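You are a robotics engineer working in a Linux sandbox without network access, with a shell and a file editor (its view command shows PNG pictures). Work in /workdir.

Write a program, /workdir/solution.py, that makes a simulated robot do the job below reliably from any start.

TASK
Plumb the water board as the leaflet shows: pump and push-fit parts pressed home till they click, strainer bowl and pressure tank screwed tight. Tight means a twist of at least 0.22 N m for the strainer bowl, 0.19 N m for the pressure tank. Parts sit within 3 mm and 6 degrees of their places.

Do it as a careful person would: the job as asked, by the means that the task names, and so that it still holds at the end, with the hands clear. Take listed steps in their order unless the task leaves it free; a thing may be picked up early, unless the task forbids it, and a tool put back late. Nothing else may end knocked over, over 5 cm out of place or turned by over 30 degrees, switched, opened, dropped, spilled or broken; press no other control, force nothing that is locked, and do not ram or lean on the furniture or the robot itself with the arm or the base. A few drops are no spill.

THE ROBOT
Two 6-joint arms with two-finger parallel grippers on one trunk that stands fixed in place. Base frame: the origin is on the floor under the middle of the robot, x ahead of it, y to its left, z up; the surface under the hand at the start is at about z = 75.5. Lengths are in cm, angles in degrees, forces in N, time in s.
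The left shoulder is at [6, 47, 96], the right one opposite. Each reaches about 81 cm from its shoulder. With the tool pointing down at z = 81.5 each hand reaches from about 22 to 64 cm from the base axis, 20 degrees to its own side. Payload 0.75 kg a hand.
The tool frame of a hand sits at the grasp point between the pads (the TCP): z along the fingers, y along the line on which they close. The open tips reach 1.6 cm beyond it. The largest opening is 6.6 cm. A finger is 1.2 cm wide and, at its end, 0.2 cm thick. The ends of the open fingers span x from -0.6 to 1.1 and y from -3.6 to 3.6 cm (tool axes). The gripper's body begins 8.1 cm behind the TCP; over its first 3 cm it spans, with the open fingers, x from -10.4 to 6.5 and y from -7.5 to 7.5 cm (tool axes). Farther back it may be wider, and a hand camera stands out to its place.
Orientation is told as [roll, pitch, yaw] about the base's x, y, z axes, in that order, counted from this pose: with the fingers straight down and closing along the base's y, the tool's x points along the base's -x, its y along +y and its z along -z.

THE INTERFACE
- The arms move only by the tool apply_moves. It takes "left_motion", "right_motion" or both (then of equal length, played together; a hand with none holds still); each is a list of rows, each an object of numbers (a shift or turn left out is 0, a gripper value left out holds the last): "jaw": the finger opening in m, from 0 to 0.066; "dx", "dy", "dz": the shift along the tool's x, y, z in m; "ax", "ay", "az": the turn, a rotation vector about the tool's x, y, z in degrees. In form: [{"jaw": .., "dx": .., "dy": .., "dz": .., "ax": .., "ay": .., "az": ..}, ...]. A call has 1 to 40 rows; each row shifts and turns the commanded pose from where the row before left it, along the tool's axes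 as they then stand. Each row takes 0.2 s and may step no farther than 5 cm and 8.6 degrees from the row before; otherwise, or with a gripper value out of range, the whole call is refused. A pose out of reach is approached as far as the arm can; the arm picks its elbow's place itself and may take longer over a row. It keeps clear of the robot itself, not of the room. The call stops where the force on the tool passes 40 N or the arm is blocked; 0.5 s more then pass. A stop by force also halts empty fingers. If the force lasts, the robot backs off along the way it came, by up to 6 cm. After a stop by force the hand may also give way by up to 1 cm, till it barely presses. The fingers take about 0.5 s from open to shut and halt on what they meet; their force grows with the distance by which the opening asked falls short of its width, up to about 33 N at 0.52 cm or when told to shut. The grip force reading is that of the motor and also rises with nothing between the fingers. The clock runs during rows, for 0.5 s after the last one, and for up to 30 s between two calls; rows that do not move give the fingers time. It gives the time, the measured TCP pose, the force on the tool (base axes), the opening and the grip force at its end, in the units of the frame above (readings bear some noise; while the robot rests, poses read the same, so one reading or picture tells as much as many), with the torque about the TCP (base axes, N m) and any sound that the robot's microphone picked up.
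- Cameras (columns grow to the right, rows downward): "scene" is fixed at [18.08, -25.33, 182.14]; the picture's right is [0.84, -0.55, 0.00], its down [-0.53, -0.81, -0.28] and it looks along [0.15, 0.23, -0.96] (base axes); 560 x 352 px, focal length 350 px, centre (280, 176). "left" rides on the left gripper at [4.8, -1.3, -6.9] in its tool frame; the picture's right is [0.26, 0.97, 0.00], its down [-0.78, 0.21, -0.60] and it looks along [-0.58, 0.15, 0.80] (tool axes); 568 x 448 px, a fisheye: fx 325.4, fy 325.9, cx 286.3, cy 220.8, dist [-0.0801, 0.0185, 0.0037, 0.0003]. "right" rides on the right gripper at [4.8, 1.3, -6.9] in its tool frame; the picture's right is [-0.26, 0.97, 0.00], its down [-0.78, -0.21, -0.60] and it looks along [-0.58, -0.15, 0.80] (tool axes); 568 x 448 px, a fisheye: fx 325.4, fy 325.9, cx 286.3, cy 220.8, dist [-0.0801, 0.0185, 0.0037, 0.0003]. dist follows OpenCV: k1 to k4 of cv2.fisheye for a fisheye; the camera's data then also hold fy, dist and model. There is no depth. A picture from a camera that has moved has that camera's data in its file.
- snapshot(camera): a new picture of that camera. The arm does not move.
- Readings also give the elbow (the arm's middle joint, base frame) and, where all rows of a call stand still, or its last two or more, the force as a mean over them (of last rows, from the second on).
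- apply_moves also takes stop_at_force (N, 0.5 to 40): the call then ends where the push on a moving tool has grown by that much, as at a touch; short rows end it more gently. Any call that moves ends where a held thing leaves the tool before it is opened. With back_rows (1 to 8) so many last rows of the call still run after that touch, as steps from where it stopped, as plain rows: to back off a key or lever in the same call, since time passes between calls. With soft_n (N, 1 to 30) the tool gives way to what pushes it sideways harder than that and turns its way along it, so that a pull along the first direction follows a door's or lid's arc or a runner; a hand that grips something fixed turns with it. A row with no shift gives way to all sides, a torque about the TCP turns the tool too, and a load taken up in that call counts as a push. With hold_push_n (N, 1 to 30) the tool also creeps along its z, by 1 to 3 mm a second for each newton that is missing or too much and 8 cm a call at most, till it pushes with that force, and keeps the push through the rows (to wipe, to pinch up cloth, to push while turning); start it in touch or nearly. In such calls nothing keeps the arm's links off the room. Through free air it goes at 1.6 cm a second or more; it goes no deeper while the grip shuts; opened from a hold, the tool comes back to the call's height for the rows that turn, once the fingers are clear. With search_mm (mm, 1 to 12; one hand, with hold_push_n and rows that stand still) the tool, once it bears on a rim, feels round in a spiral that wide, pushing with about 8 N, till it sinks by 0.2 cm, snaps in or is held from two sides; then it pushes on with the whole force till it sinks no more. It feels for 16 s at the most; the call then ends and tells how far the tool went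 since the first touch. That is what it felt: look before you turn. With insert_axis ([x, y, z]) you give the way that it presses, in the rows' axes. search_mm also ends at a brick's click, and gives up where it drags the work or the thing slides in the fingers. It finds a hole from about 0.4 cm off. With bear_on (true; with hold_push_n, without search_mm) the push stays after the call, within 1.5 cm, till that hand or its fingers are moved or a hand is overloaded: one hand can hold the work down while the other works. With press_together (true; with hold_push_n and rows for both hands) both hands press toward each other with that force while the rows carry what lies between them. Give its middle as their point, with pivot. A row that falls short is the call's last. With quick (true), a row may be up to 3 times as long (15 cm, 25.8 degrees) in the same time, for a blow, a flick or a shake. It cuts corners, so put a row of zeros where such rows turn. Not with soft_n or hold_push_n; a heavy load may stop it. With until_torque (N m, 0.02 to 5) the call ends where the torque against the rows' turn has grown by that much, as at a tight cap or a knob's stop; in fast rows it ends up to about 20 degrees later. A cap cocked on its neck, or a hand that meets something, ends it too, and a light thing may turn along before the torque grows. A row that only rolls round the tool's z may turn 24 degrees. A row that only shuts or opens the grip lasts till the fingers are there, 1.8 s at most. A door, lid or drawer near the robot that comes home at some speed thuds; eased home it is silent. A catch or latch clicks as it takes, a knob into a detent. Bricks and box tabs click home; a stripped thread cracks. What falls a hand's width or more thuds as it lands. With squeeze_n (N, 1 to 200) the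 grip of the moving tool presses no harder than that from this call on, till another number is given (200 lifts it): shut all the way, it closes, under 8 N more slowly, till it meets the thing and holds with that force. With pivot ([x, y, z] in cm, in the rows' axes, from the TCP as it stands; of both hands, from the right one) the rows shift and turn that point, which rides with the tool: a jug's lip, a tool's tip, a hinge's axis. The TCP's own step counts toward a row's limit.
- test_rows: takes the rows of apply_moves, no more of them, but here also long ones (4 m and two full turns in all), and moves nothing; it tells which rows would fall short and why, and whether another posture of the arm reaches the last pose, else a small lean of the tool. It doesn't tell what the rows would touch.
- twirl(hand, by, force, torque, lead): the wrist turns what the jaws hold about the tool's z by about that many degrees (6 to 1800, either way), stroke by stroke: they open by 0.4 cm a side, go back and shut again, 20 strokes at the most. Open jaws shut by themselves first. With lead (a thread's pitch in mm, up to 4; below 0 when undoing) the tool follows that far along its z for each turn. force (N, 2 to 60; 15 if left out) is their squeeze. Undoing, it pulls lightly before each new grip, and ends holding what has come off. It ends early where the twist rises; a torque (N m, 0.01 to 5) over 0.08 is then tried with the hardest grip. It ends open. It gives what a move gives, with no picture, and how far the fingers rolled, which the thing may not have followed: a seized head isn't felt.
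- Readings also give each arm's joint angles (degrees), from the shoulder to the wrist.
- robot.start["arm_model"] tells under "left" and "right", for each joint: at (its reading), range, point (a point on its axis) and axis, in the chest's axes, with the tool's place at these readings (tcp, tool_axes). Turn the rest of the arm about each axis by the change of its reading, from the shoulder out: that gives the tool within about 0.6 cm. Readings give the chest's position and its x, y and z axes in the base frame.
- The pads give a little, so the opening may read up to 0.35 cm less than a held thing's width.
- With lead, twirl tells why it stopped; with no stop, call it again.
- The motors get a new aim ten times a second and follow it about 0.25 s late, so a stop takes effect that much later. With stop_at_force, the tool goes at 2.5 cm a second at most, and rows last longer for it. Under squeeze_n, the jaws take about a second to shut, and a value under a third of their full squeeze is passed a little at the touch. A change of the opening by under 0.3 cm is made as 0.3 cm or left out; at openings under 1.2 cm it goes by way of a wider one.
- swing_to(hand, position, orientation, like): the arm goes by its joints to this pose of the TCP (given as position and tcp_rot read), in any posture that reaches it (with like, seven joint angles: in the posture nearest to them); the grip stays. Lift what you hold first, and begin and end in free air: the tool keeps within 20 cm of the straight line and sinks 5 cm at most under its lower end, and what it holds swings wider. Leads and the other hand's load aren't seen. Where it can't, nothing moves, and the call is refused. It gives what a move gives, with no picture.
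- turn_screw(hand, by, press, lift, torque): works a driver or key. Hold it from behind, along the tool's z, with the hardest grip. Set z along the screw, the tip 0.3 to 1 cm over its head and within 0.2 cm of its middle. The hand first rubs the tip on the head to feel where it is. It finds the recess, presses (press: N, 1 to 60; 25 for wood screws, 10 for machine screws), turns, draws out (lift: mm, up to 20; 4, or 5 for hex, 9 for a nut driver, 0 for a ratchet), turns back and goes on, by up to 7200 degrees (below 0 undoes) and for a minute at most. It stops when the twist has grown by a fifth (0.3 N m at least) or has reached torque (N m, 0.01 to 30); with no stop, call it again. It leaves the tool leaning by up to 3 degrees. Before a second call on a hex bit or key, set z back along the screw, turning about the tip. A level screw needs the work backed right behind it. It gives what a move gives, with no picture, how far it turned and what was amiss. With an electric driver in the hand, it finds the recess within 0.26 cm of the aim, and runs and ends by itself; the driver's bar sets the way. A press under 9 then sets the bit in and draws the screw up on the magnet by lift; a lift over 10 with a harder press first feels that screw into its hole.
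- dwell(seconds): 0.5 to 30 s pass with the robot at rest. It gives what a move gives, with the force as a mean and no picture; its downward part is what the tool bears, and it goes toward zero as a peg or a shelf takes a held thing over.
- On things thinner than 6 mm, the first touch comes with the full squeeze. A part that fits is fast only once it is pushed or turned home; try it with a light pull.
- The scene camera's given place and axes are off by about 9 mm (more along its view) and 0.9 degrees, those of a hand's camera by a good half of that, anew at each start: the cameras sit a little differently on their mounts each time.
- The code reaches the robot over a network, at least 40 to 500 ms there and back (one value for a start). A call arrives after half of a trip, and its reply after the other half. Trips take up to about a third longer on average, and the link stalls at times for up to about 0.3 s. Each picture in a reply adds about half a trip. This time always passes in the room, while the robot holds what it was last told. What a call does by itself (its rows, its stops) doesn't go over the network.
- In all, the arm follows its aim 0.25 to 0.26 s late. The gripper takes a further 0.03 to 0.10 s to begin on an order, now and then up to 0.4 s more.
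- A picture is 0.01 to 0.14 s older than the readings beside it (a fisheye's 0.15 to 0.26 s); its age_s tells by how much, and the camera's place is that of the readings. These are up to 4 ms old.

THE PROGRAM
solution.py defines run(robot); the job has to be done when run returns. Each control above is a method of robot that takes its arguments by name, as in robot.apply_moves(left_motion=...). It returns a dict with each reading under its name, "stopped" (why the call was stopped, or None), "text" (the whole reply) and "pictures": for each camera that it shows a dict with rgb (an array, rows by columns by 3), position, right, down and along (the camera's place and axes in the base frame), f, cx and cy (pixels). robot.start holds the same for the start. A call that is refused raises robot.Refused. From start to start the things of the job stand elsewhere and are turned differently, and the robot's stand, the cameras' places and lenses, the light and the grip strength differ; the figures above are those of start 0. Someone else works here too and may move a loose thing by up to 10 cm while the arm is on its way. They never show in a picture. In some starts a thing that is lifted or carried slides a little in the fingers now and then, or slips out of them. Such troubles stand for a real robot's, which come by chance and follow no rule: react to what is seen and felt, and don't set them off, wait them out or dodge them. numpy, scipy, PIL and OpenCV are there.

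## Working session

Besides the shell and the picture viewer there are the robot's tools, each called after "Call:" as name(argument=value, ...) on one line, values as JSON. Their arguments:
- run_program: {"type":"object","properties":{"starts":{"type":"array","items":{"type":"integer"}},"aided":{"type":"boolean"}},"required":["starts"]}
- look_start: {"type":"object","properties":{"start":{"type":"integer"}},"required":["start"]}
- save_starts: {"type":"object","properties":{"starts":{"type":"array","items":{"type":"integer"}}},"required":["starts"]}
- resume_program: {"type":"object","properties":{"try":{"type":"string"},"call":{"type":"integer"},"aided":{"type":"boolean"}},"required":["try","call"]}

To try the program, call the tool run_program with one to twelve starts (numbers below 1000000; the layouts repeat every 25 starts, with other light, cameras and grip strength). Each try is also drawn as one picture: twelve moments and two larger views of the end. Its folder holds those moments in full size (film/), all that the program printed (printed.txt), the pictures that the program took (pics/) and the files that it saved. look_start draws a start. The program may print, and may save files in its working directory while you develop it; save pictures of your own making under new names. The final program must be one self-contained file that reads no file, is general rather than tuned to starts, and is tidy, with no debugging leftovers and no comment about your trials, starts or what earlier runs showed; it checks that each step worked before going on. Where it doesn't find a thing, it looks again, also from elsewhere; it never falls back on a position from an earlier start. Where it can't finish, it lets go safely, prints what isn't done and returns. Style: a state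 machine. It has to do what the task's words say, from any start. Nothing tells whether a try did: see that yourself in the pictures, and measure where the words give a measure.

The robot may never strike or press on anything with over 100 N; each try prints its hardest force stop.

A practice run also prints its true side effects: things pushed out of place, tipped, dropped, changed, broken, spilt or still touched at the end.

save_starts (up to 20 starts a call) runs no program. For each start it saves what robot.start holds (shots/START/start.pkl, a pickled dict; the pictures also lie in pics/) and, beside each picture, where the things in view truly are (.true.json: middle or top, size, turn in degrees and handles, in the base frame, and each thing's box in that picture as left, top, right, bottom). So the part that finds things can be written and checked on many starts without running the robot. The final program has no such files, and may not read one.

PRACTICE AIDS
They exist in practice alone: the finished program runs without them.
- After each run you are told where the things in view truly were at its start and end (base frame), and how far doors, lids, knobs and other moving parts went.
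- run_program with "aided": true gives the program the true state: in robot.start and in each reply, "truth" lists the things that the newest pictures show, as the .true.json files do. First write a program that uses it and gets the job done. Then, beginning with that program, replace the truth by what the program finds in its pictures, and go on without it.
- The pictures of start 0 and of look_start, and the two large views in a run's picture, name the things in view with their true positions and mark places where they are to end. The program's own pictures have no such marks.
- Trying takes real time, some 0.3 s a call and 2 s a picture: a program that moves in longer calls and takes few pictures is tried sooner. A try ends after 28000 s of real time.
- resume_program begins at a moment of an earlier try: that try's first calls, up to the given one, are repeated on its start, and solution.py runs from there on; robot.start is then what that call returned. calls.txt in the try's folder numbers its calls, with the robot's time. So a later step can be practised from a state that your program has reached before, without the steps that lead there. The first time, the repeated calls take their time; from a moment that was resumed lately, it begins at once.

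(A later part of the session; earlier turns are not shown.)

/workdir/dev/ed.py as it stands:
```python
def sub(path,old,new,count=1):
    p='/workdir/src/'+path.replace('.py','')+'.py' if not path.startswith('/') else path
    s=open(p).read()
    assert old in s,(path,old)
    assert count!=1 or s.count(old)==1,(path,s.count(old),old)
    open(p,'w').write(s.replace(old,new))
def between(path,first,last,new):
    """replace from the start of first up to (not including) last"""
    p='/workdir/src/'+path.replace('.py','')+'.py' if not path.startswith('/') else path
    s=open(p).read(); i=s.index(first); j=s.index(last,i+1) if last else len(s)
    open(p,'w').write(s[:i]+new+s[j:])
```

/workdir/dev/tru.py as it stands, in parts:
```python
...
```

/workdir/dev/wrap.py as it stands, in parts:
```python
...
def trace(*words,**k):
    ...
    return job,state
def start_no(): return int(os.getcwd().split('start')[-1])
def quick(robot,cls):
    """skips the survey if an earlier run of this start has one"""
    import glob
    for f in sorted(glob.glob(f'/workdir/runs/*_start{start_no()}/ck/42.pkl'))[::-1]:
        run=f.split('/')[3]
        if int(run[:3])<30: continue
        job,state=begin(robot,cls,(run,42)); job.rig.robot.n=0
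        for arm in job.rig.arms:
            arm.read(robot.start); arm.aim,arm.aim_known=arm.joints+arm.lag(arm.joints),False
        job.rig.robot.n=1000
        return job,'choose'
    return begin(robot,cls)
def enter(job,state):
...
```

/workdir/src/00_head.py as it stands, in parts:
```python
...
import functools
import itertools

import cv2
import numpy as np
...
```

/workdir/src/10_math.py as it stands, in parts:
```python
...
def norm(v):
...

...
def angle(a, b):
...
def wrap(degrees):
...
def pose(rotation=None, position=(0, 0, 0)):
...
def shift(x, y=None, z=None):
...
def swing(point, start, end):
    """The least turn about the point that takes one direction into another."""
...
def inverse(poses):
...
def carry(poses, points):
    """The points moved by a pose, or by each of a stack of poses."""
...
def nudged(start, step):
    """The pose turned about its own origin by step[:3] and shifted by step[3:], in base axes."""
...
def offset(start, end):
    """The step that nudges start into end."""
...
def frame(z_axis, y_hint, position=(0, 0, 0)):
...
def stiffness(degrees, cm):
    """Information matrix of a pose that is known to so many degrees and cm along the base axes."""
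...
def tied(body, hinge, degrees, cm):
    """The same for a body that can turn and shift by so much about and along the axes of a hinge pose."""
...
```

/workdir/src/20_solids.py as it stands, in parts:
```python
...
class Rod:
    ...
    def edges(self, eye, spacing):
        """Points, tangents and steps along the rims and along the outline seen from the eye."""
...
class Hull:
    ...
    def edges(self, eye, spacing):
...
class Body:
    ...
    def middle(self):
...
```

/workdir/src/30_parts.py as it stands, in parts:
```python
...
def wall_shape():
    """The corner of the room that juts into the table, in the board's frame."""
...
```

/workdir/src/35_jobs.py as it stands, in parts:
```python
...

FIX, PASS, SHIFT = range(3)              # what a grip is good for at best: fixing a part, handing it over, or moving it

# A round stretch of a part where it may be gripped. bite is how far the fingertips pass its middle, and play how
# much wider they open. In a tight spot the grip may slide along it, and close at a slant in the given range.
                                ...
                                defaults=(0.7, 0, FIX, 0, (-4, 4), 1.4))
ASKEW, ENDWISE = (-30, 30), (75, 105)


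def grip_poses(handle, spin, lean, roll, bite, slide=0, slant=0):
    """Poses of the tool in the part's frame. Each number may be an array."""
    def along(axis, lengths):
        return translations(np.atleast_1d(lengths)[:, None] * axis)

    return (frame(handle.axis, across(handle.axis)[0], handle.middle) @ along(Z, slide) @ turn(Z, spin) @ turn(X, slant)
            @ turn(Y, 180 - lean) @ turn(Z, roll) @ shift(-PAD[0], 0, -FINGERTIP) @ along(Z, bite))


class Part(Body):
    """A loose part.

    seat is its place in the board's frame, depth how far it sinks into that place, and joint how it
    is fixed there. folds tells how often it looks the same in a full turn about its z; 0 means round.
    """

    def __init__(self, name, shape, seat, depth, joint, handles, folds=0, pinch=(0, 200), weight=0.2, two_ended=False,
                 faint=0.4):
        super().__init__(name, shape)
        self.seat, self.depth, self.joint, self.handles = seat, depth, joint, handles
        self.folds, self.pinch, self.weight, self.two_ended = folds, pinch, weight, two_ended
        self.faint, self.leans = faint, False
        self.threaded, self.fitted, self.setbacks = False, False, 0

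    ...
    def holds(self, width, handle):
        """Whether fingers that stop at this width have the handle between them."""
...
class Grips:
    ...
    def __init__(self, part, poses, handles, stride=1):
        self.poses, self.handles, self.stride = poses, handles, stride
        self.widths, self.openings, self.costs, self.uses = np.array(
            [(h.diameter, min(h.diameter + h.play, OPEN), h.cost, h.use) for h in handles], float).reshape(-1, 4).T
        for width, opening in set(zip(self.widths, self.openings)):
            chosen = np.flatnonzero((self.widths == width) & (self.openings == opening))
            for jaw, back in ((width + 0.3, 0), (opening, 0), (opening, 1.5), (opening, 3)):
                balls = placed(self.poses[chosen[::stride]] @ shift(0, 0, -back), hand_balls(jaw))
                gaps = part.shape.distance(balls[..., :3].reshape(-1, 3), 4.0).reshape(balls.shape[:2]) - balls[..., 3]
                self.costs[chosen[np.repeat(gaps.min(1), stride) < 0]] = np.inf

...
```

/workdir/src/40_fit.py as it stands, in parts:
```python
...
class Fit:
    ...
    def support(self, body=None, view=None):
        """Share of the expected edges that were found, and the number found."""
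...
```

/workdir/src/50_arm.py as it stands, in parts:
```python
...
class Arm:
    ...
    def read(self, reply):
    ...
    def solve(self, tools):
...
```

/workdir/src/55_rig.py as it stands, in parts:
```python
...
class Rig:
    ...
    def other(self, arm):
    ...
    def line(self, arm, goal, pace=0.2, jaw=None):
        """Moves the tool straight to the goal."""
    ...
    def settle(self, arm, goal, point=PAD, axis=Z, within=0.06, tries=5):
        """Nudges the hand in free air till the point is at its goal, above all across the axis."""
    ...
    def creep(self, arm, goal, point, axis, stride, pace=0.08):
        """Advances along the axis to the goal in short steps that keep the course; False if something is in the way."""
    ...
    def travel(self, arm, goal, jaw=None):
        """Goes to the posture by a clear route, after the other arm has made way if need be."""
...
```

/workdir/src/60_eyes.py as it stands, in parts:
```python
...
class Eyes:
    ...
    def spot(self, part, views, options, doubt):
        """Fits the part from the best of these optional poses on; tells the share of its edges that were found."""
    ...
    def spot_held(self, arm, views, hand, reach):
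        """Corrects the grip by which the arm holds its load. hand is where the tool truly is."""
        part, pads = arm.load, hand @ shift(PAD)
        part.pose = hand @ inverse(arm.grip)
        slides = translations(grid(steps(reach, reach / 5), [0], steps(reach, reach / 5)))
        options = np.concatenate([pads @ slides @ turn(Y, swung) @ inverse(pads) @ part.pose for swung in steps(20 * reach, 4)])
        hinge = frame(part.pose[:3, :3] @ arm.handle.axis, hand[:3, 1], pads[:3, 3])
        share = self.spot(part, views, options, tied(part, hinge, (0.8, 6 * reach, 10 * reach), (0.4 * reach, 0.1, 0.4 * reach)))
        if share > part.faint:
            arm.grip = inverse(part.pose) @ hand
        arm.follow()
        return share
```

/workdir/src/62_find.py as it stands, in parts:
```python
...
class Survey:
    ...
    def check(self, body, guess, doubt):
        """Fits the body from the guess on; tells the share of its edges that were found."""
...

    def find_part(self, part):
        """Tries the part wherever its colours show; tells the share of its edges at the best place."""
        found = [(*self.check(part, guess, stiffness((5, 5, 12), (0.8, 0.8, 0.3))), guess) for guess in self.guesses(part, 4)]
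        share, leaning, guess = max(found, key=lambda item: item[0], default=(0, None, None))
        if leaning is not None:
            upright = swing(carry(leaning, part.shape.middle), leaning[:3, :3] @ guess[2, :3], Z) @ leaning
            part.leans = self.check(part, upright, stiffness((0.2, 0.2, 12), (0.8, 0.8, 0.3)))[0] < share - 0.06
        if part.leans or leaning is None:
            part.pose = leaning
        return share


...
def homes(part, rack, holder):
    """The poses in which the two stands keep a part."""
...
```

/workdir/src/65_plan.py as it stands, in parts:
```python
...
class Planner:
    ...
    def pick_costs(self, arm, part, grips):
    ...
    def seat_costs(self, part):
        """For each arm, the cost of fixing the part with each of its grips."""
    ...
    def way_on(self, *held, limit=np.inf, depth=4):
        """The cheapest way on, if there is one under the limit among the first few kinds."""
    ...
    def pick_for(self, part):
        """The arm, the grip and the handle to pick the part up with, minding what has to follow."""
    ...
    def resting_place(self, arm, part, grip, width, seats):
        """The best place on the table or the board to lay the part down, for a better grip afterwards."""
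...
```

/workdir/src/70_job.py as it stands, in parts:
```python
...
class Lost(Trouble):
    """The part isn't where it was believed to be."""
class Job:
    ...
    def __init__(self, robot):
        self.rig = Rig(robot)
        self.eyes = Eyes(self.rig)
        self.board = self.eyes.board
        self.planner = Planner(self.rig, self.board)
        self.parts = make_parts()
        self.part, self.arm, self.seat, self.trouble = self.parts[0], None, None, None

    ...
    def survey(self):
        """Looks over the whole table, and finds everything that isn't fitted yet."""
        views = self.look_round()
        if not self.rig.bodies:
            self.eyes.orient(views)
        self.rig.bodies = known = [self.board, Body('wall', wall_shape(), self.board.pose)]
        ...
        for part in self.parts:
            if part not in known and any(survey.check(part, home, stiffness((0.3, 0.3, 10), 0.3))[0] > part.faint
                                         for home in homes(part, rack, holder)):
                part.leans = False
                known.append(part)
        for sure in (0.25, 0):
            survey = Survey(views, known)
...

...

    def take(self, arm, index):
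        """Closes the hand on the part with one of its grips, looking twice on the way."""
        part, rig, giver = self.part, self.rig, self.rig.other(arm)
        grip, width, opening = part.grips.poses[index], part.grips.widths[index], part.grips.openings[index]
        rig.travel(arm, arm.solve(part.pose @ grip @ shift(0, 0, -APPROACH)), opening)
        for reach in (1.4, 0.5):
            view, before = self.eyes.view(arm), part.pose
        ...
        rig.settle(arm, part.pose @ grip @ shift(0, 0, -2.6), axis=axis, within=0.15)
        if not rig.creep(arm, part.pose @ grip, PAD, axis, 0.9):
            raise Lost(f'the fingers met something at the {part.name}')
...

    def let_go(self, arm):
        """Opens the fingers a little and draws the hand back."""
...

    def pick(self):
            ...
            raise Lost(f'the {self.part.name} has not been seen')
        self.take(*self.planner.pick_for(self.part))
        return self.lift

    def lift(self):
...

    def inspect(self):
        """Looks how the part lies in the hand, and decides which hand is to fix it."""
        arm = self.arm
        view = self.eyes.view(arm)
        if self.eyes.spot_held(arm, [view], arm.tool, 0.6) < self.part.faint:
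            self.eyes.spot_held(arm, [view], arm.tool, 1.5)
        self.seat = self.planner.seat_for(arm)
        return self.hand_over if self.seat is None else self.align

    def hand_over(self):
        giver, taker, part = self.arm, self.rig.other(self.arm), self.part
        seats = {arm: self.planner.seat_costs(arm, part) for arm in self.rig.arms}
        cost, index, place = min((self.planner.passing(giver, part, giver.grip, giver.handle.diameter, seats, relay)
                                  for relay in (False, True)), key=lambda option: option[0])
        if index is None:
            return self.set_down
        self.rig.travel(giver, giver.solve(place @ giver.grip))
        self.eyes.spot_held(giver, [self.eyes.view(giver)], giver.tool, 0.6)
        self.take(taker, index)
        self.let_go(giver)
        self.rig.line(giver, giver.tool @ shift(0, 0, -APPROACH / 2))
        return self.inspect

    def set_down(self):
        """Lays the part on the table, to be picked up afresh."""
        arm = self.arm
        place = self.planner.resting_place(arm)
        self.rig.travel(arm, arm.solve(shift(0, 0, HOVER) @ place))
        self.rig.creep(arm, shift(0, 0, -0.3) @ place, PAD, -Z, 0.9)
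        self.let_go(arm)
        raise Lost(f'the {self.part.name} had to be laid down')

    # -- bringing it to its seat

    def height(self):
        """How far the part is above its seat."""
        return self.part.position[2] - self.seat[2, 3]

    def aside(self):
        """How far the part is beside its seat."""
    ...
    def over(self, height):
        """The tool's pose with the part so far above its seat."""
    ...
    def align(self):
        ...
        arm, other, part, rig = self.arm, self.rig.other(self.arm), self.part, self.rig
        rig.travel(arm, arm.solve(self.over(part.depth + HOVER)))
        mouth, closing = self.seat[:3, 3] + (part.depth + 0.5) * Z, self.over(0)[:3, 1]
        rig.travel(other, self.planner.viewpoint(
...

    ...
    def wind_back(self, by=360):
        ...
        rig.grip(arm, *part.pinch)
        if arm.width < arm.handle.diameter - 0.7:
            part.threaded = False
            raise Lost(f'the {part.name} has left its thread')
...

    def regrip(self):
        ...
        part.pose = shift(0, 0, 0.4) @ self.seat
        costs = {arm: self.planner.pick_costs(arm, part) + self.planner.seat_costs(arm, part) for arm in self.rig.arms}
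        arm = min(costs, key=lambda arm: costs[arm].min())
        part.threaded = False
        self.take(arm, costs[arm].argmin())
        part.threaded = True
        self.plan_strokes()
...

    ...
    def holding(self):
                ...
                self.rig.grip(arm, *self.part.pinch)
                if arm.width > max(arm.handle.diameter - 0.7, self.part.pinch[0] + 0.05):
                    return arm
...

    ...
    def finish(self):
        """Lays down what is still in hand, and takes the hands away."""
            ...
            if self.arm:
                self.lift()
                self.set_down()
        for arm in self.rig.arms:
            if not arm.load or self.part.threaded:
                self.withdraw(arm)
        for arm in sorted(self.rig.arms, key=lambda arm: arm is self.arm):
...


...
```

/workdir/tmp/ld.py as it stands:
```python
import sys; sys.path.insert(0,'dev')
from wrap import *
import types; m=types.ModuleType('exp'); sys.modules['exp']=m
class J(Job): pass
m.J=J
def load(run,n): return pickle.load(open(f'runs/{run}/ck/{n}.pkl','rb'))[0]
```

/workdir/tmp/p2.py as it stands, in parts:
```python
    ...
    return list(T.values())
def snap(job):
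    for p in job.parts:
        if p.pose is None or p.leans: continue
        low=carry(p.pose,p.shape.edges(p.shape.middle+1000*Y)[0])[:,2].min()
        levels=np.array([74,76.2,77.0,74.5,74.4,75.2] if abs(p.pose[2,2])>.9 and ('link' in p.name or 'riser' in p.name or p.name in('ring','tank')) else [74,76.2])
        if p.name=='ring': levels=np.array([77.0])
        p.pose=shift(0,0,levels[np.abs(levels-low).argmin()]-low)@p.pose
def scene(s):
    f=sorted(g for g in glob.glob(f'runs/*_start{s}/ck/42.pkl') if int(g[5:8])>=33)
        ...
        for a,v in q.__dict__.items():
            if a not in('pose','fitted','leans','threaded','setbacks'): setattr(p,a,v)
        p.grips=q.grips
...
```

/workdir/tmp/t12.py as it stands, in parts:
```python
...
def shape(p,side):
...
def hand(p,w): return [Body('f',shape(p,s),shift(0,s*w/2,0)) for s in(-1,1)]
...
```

```bash
cd /workdir && cat > tmp/e1.py <<'EOF'
import sys; sys.path.insert(0,'dev')
from ed import *
between('35_jobs',"# A round stretch of a part","def grip_poses",'''ASKEW, ENDWISE = (-30, 30), (75, 105)


class Handle(typing.NamedTuple):
    """A round stretch of a part where it may be gripped.

    bite is how far the fingertips pass its middle, and play how much wider they open. In a tight
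    spot the grip may slide along it, and close at a slant in the given range.
    """

    middle: tuple
    axis: np.ndarray
    diameter: float
    bite: float = 0.7
    cost: float = 0
    use: int = FIX
    slide: float = 0
    slant: tuple = (-4, 4)
    play: float = 1.4

    @property
    def opening(self):
        return min(self.diameter + self.play, OPEN)


''')
sub('35_jobs',"moving it\n\nASKEW","moving it\nASKEW")
sub('35_jobs',"(h.diameter, min(h.diameter + h.play, OPEN), h.cost, h.use)","(h.diameter, h.opening, h.cost, h.use)")
sub('00_head',"import itertools\n","import itertools\nimport typing\n")
sub('60_eyes',"""        hinge = frame(part.pose[:3, :3] @ arm.handle.axis, hand[:3, 1], pads[:3, 3])
        share = self.spot(part, views, options, tied(part, hinge, (0.8, 6 * reach, 10 * reach), (0.4 * reach, 0.1, 0.4 * reach)))
""","""        hinge = frame(hand[:3, 1], part.pose[:3, :3] @ arm.handle.axis, pads[:3, 3])
        turns = (8 if arm.handle.use == SHIFT else 0.8, 10 * reach, 6 * reach)
        share = self.spot(part, views, options, tied(part, hinge, turns, (0.4 * reach, 0.4 * reach, 0.1)))
""")
sub('62_find',"""    def find_part(self, part):""","""    def find_at_home(self, part, home):
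        \"\"\"Tells whether the part is where its stand keeps it.\"\"\"
        share, _ = self.check(part, home, stiffness((0.3, 0.3, 10), 0.3))
        part.pose, part.leans = levelled(part, home), False
        return share > part.faint

    def find_part(self, part):""")
sub('62_find',"""        if leaning is not None:
            upright = swing(carry(leaning, part.shape.middle), leaning[:3, :3] @ guess[2, :3], Z) @ leaning
            part.leans = self.check(part, upright, stiffness((0.2, 0.2, 12), (0.8, 0.8, 0.3)))[0] < share - 0.06
        if part.leans or leaning is None:
            part.pose = leaning
        return share
""","""        if leaning is None:
            part.pose = None
            return 0
        upright = swing(carry(leaning, part.shape.middle), leaning[:3, :3] @ guess[2, :3], Z) @ leaning
        part.leans = self.check(part, upright, stiffness((0.2, 0.2, 12), (0.8, 0.8, 0.3)))[0] < share - 0.06
        part.pose = leaning if part.leans else levelled(part, guess)
        return share


def levelled(part, rest):
    \"\"\"The part's pose, brought to the height that it has when it rests on its support.\"\"\"
    return shift(0, 0, carry(rest, part.shape.middle)[2] - part.middle[2]) @ part.pose
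""")
sub('70_job',"""            if part not in known and any(survey.check(part, home, stiffness((0.3, 0.3, 10), 0.3))[0] > part.faint
                                         for home in homes(part, rack, holder)):
                part.leans = False
                known.append(part)
""","""            if part not in known and any(survey.find_at_home(part, home) for home in homes(part, rack, holder)):
                known.append(part)
""")
sub('70_job',"self.part, self.arm, self.seat, self.trouble = self.parts[0], None, None, None","self.part, self.arm, self.way, self.seat, self.trouble = self.parts[0], None, None, None, None")
sub('70_job',"""    def take(self, arm, index):
        \"\"\"Closes the hand on the part with one of its grips, looking twice on the way.\"\"\"
        part, rig, giver = self.part, self.rig, self.rig.other(arm)
        grip, width, opening = part.grips.poses[index], part.grips.widths[index], part.grips.openings[index]
        rig.travel(arm, arm.solve(part.pose @ grip @ shift(0, 0, -APPROACH)), opening)
""","""    def take(self, arm, grip, handle):
        \"\"\"Closes the hand on the part with this grip, looking twice on the way.\"\"\"
        part, rig, giver = self.part, self.rig, self.rig.other(arm)
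        trace('take', arm.side, handle=handle, at=part.middle, tilt=angle(part.pose[:3, 2], Z))
        rig.travel(arm, arm.solve(part.pose @ grip @ shift(0, 0, -APPROACH)), handle.opening)
""")
between('70_job',"        if not rig.creep(arm, part.pose @ grip, PAD, axis, 0.9):","    def let_go",'''        if rig.creep(arm, part.pose @ grip, PAD, axis, 0.9):
            rig.settle(arm, part.pose @ grip, axis=axis, within=0.1, tries=3)
        elif norm((part.pose @ grip - arm.tool)[:3, 3]) > 0.45:
            raise Lost(f'the fingers met something at the {part.name}')
        miss = offset(grip @ shift(PAD), inverse(part.pose) @ arm.tool @ shift(PAD))
        rig.grip(arm, *part.pinch)
        trace('gripped', miss=miss, width=arm.width, wanted=handle.diameter, lean=angle(grip[:3, 2], -Z), tilt=angle(axis, -Z), q=arm.joints)
        if not part.holds(arm.width, handle):
            raise Lost(f'the fingers missed the {part.name}')
        closing, square = grip[:3, 1], np.cross(grip[:3, 1], handle.axis)
        miss -= np.r_[square * (miss[:3] @ square), closing * (miss[3:] @ closing)]
        giver.load, arm.load, arm.handle, arm.grip = None, part, handle, nudged(grip @ shift(PAD), miss) @ shift(-PAD)
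        self.arm, part.leans = arm, False

''')
between('70_job',"    def inspect(self):","    # -- bringing it to its seat",'''    def inspect(self):
        """Looks how the part lies in the hand, and decides how to go on with it."""
        arm, part = self.arm, self.part
        view = self.eyes.view(arm)
        if self.eyes.spot_held(arm, [view], arm.tool, 0.6) < part.faint:
            self.eyes.spot_held(arm, [view], arm.tool, 1.5)
        self.way = self.planner.way_on(arm, part, arm.grip, arm.handle, self.planner.seat_costs(part))
        trace('way', self.way.kind, self.way.cost, lean=angle(arm.grip[:3, 2], -Z), w=arm.width)
        return {'fix': self.align, 'pass': self.hand_over, 'lay': self.set_down, None: self.put_back}[self.way.kind]

    def hand_over(self):
        giver, grips = self.arm, self.part.grips
        self.rig.travel(giver, giver.solve(self.way.place @ giver.grip))
        self.eyes.spot_held(giver, [self.eyes.view(giver)], giver.tool, 0.6)
        self.take(self.rig.other(giver), grips.poses[self.way.index], grips.handles[self.way.index])
        self.let_go(giver)
        self.rig.line(giver, giver.tool @ shift(0, 0, -APPROACH / 2))
        return self.inspect

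    def lay(self, tool):
        """Lowers the hand to this pose or till its load touches down, and lets go."""
        arm = self.arm
        self.rig.travel(arm, arm.solve(shift(0, 0, HOVER) @ tool))
        self.rig.creep(arm, shift(0, 0, -0.3) @ tool, PAD, -Z, 0.9)
        trace('laid', miss=offset(tool, arm.tool), F=arm.force)
        self.let_go(arm)

    def set_down(self):
        """Lays the part where it can be picked up better."""
        self.lay(self.way.place @ self.arm.grip)
        self.part.pose = self.way.place
        self.part.setbacks += 1
        return self.pick if self.part.setbacks <= PATIENCE else self.finish

    def put_back(self):
        self.lay(self.source)
        raise Lost(f'the {self.part.name} could not be used as it was held')

''')
sub('70_job',"""        self.take(*self.planner.pick_for(self.part))
""","""        self.take(*self.planner.pick_for(self.part))
        self.source = self.arm.tool
""")
sub('70_job',"self.part, self.arm, self.way, self.seat, self.trouble = self.parts[0], None, None, None, None","self.part = self.parts[0]\n        self.arm = self.source = self.way = self.seat = self.hold = self.swing = self.trouble = None")
sub('70_job',"""        rig.travel(arm, arm.solve(self.over(part.depth + HOVER)))
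        mouth""","""        self.seat = self.way.place
        rig.travel(arm, arm.solve(self.over(part.depth + HOVER)))
        mouth""")
sub('70_job',"        if arm.width < arm.handle.diameter - 0.7:\n","        if not part.holds(arm.width, arm.handle):\n")
sub('70_job',"""        costs = {arm: self.planner.pick_costs(arm, part) + self.planner.seat_costs(arm, part) for arm in self.rig.arms}
        arm = min(costs, key=lambda arm: costs[arm].min())
        part.threaded = False
        self.take(arm, costs[arm].argmin())
""","""        seats = self.planner.seat_costs(part)
        costs = {arm: self.planner.pick_costs(arm, part, part.grips) + seats[arm] for arm in self.rig.arms}
        arm = min(costs, key=lambda arm: costs[arm].min())
        part.threaded, index = False, costs[arm].argmin()
        self.take(arm, part.grips.poses[index], part.grips.handles[index])
""")
sub('70_job',"if arm.width > max(arm.handle.diameter - 0.7, self.part.pinch[0] + 0.05):","if self.part.holds(arm.width, arm.handle):")
sub('70_job',"""                self.lift()
                self.set_down()
""","""                self.lift()
                way = self.planner.resting_place(self.arm, self.part, self.arm.grip, self.arm.width,
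                                                 self.planner.seat_costs(self.part))
                self.lay(way.place @ self.arm.grip if way.kind else self.source)
""")
sub('/workdir/dev/wrap.py',"if int(run[:3])<30: continue","if int(run[:3])<33 or not os.path.exists(f) or os.path.samefile(f'/workdir/runs/{run}','.'): continue")
sub('/workdir/dev/wrap.py',"        job.rig.robot.n=1000\n","        job.rig.robot.n=1000; snap(job); job.rig.bodies[1].shape=wall_shape()\n")
sub('/workdir/dev/wrap.py',"def start_no()","""def snap(job):
    for p in job.parts:
        if p.pose is None or p.leans: continue
        low=carry(p.pose,p.shape.edges(p.shape.middle+1000*Y)[0])[:,2].min()
        levels=np.array([74,76.2,77.0,74.5,74.4,75.2] if abs(p.pose[2,2])>.9 and ('link' in p.name or 'riser' in p.name or p.name in('ring','tank')) else [74,76.2])
        if p.name=='ring': levels=np.array([77.0])
        p.pose=shift(0,0,levels[np.abs(levels-low).argmin()]-low)@p.pose
def start_no()""")
EOF
python3 tmp/e1.py && cat > dev/exp.py <<'EOF'
from wrap import *
import wrap as W, traceback
class J(Job):
    def step(self,state):
        nxt=Job.step(self,state)
        if nxt==self.finish and state!=self.choose and state!=self.finish:
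            trace('SKIP',self.part.name); self.skipped.append(self.part.name)
            try: self.finish()
            except Exception as e: trace('finish failed',repr(e))
            for a in self.rig.arms: a.load=None
            self.part.fitted=True
            return self.choose
        return nxt
def run(robot):
    S.PATIENCE=3
    job,state=quick(robot,J); state=getattr(job,state); job.skipped=[]
    while state:
        W.enter(job,state)
        try: state=job.step(state)
        except Exception:
            trace('CRASH',traceback.format_exc()); raise
    print('skipped',job.skipped,'setbacks',[p.setbacks for p in job.parts])
EOF
cat solution.py; cd tmp && python3 -c "
import os; os.chdir('/workdir')
import sys; sys.argv=['x','[12,13]']; sys.path.insert(0,'tmp'); exec(open('tmp/p2.py').read())"
```

```text
import sys; sys.path.insert(0,'/workdir/dev')
from exp import run
12 [43.  0.] t14 short l:r*P d1.2 8/18 g0.31 pass14/28 | stop:lP d1.2 5/10 g0.33 pass18/10
13 [48.  5.] t12 short l:rF d1.2 7/41 g0.12 fix5/41 | tank:r*F d5.6 10/27 g0.12 lay23@[ -4. -45.]t90 | stop:l*P d1.3 12/27 g0.03 pass18/20
```

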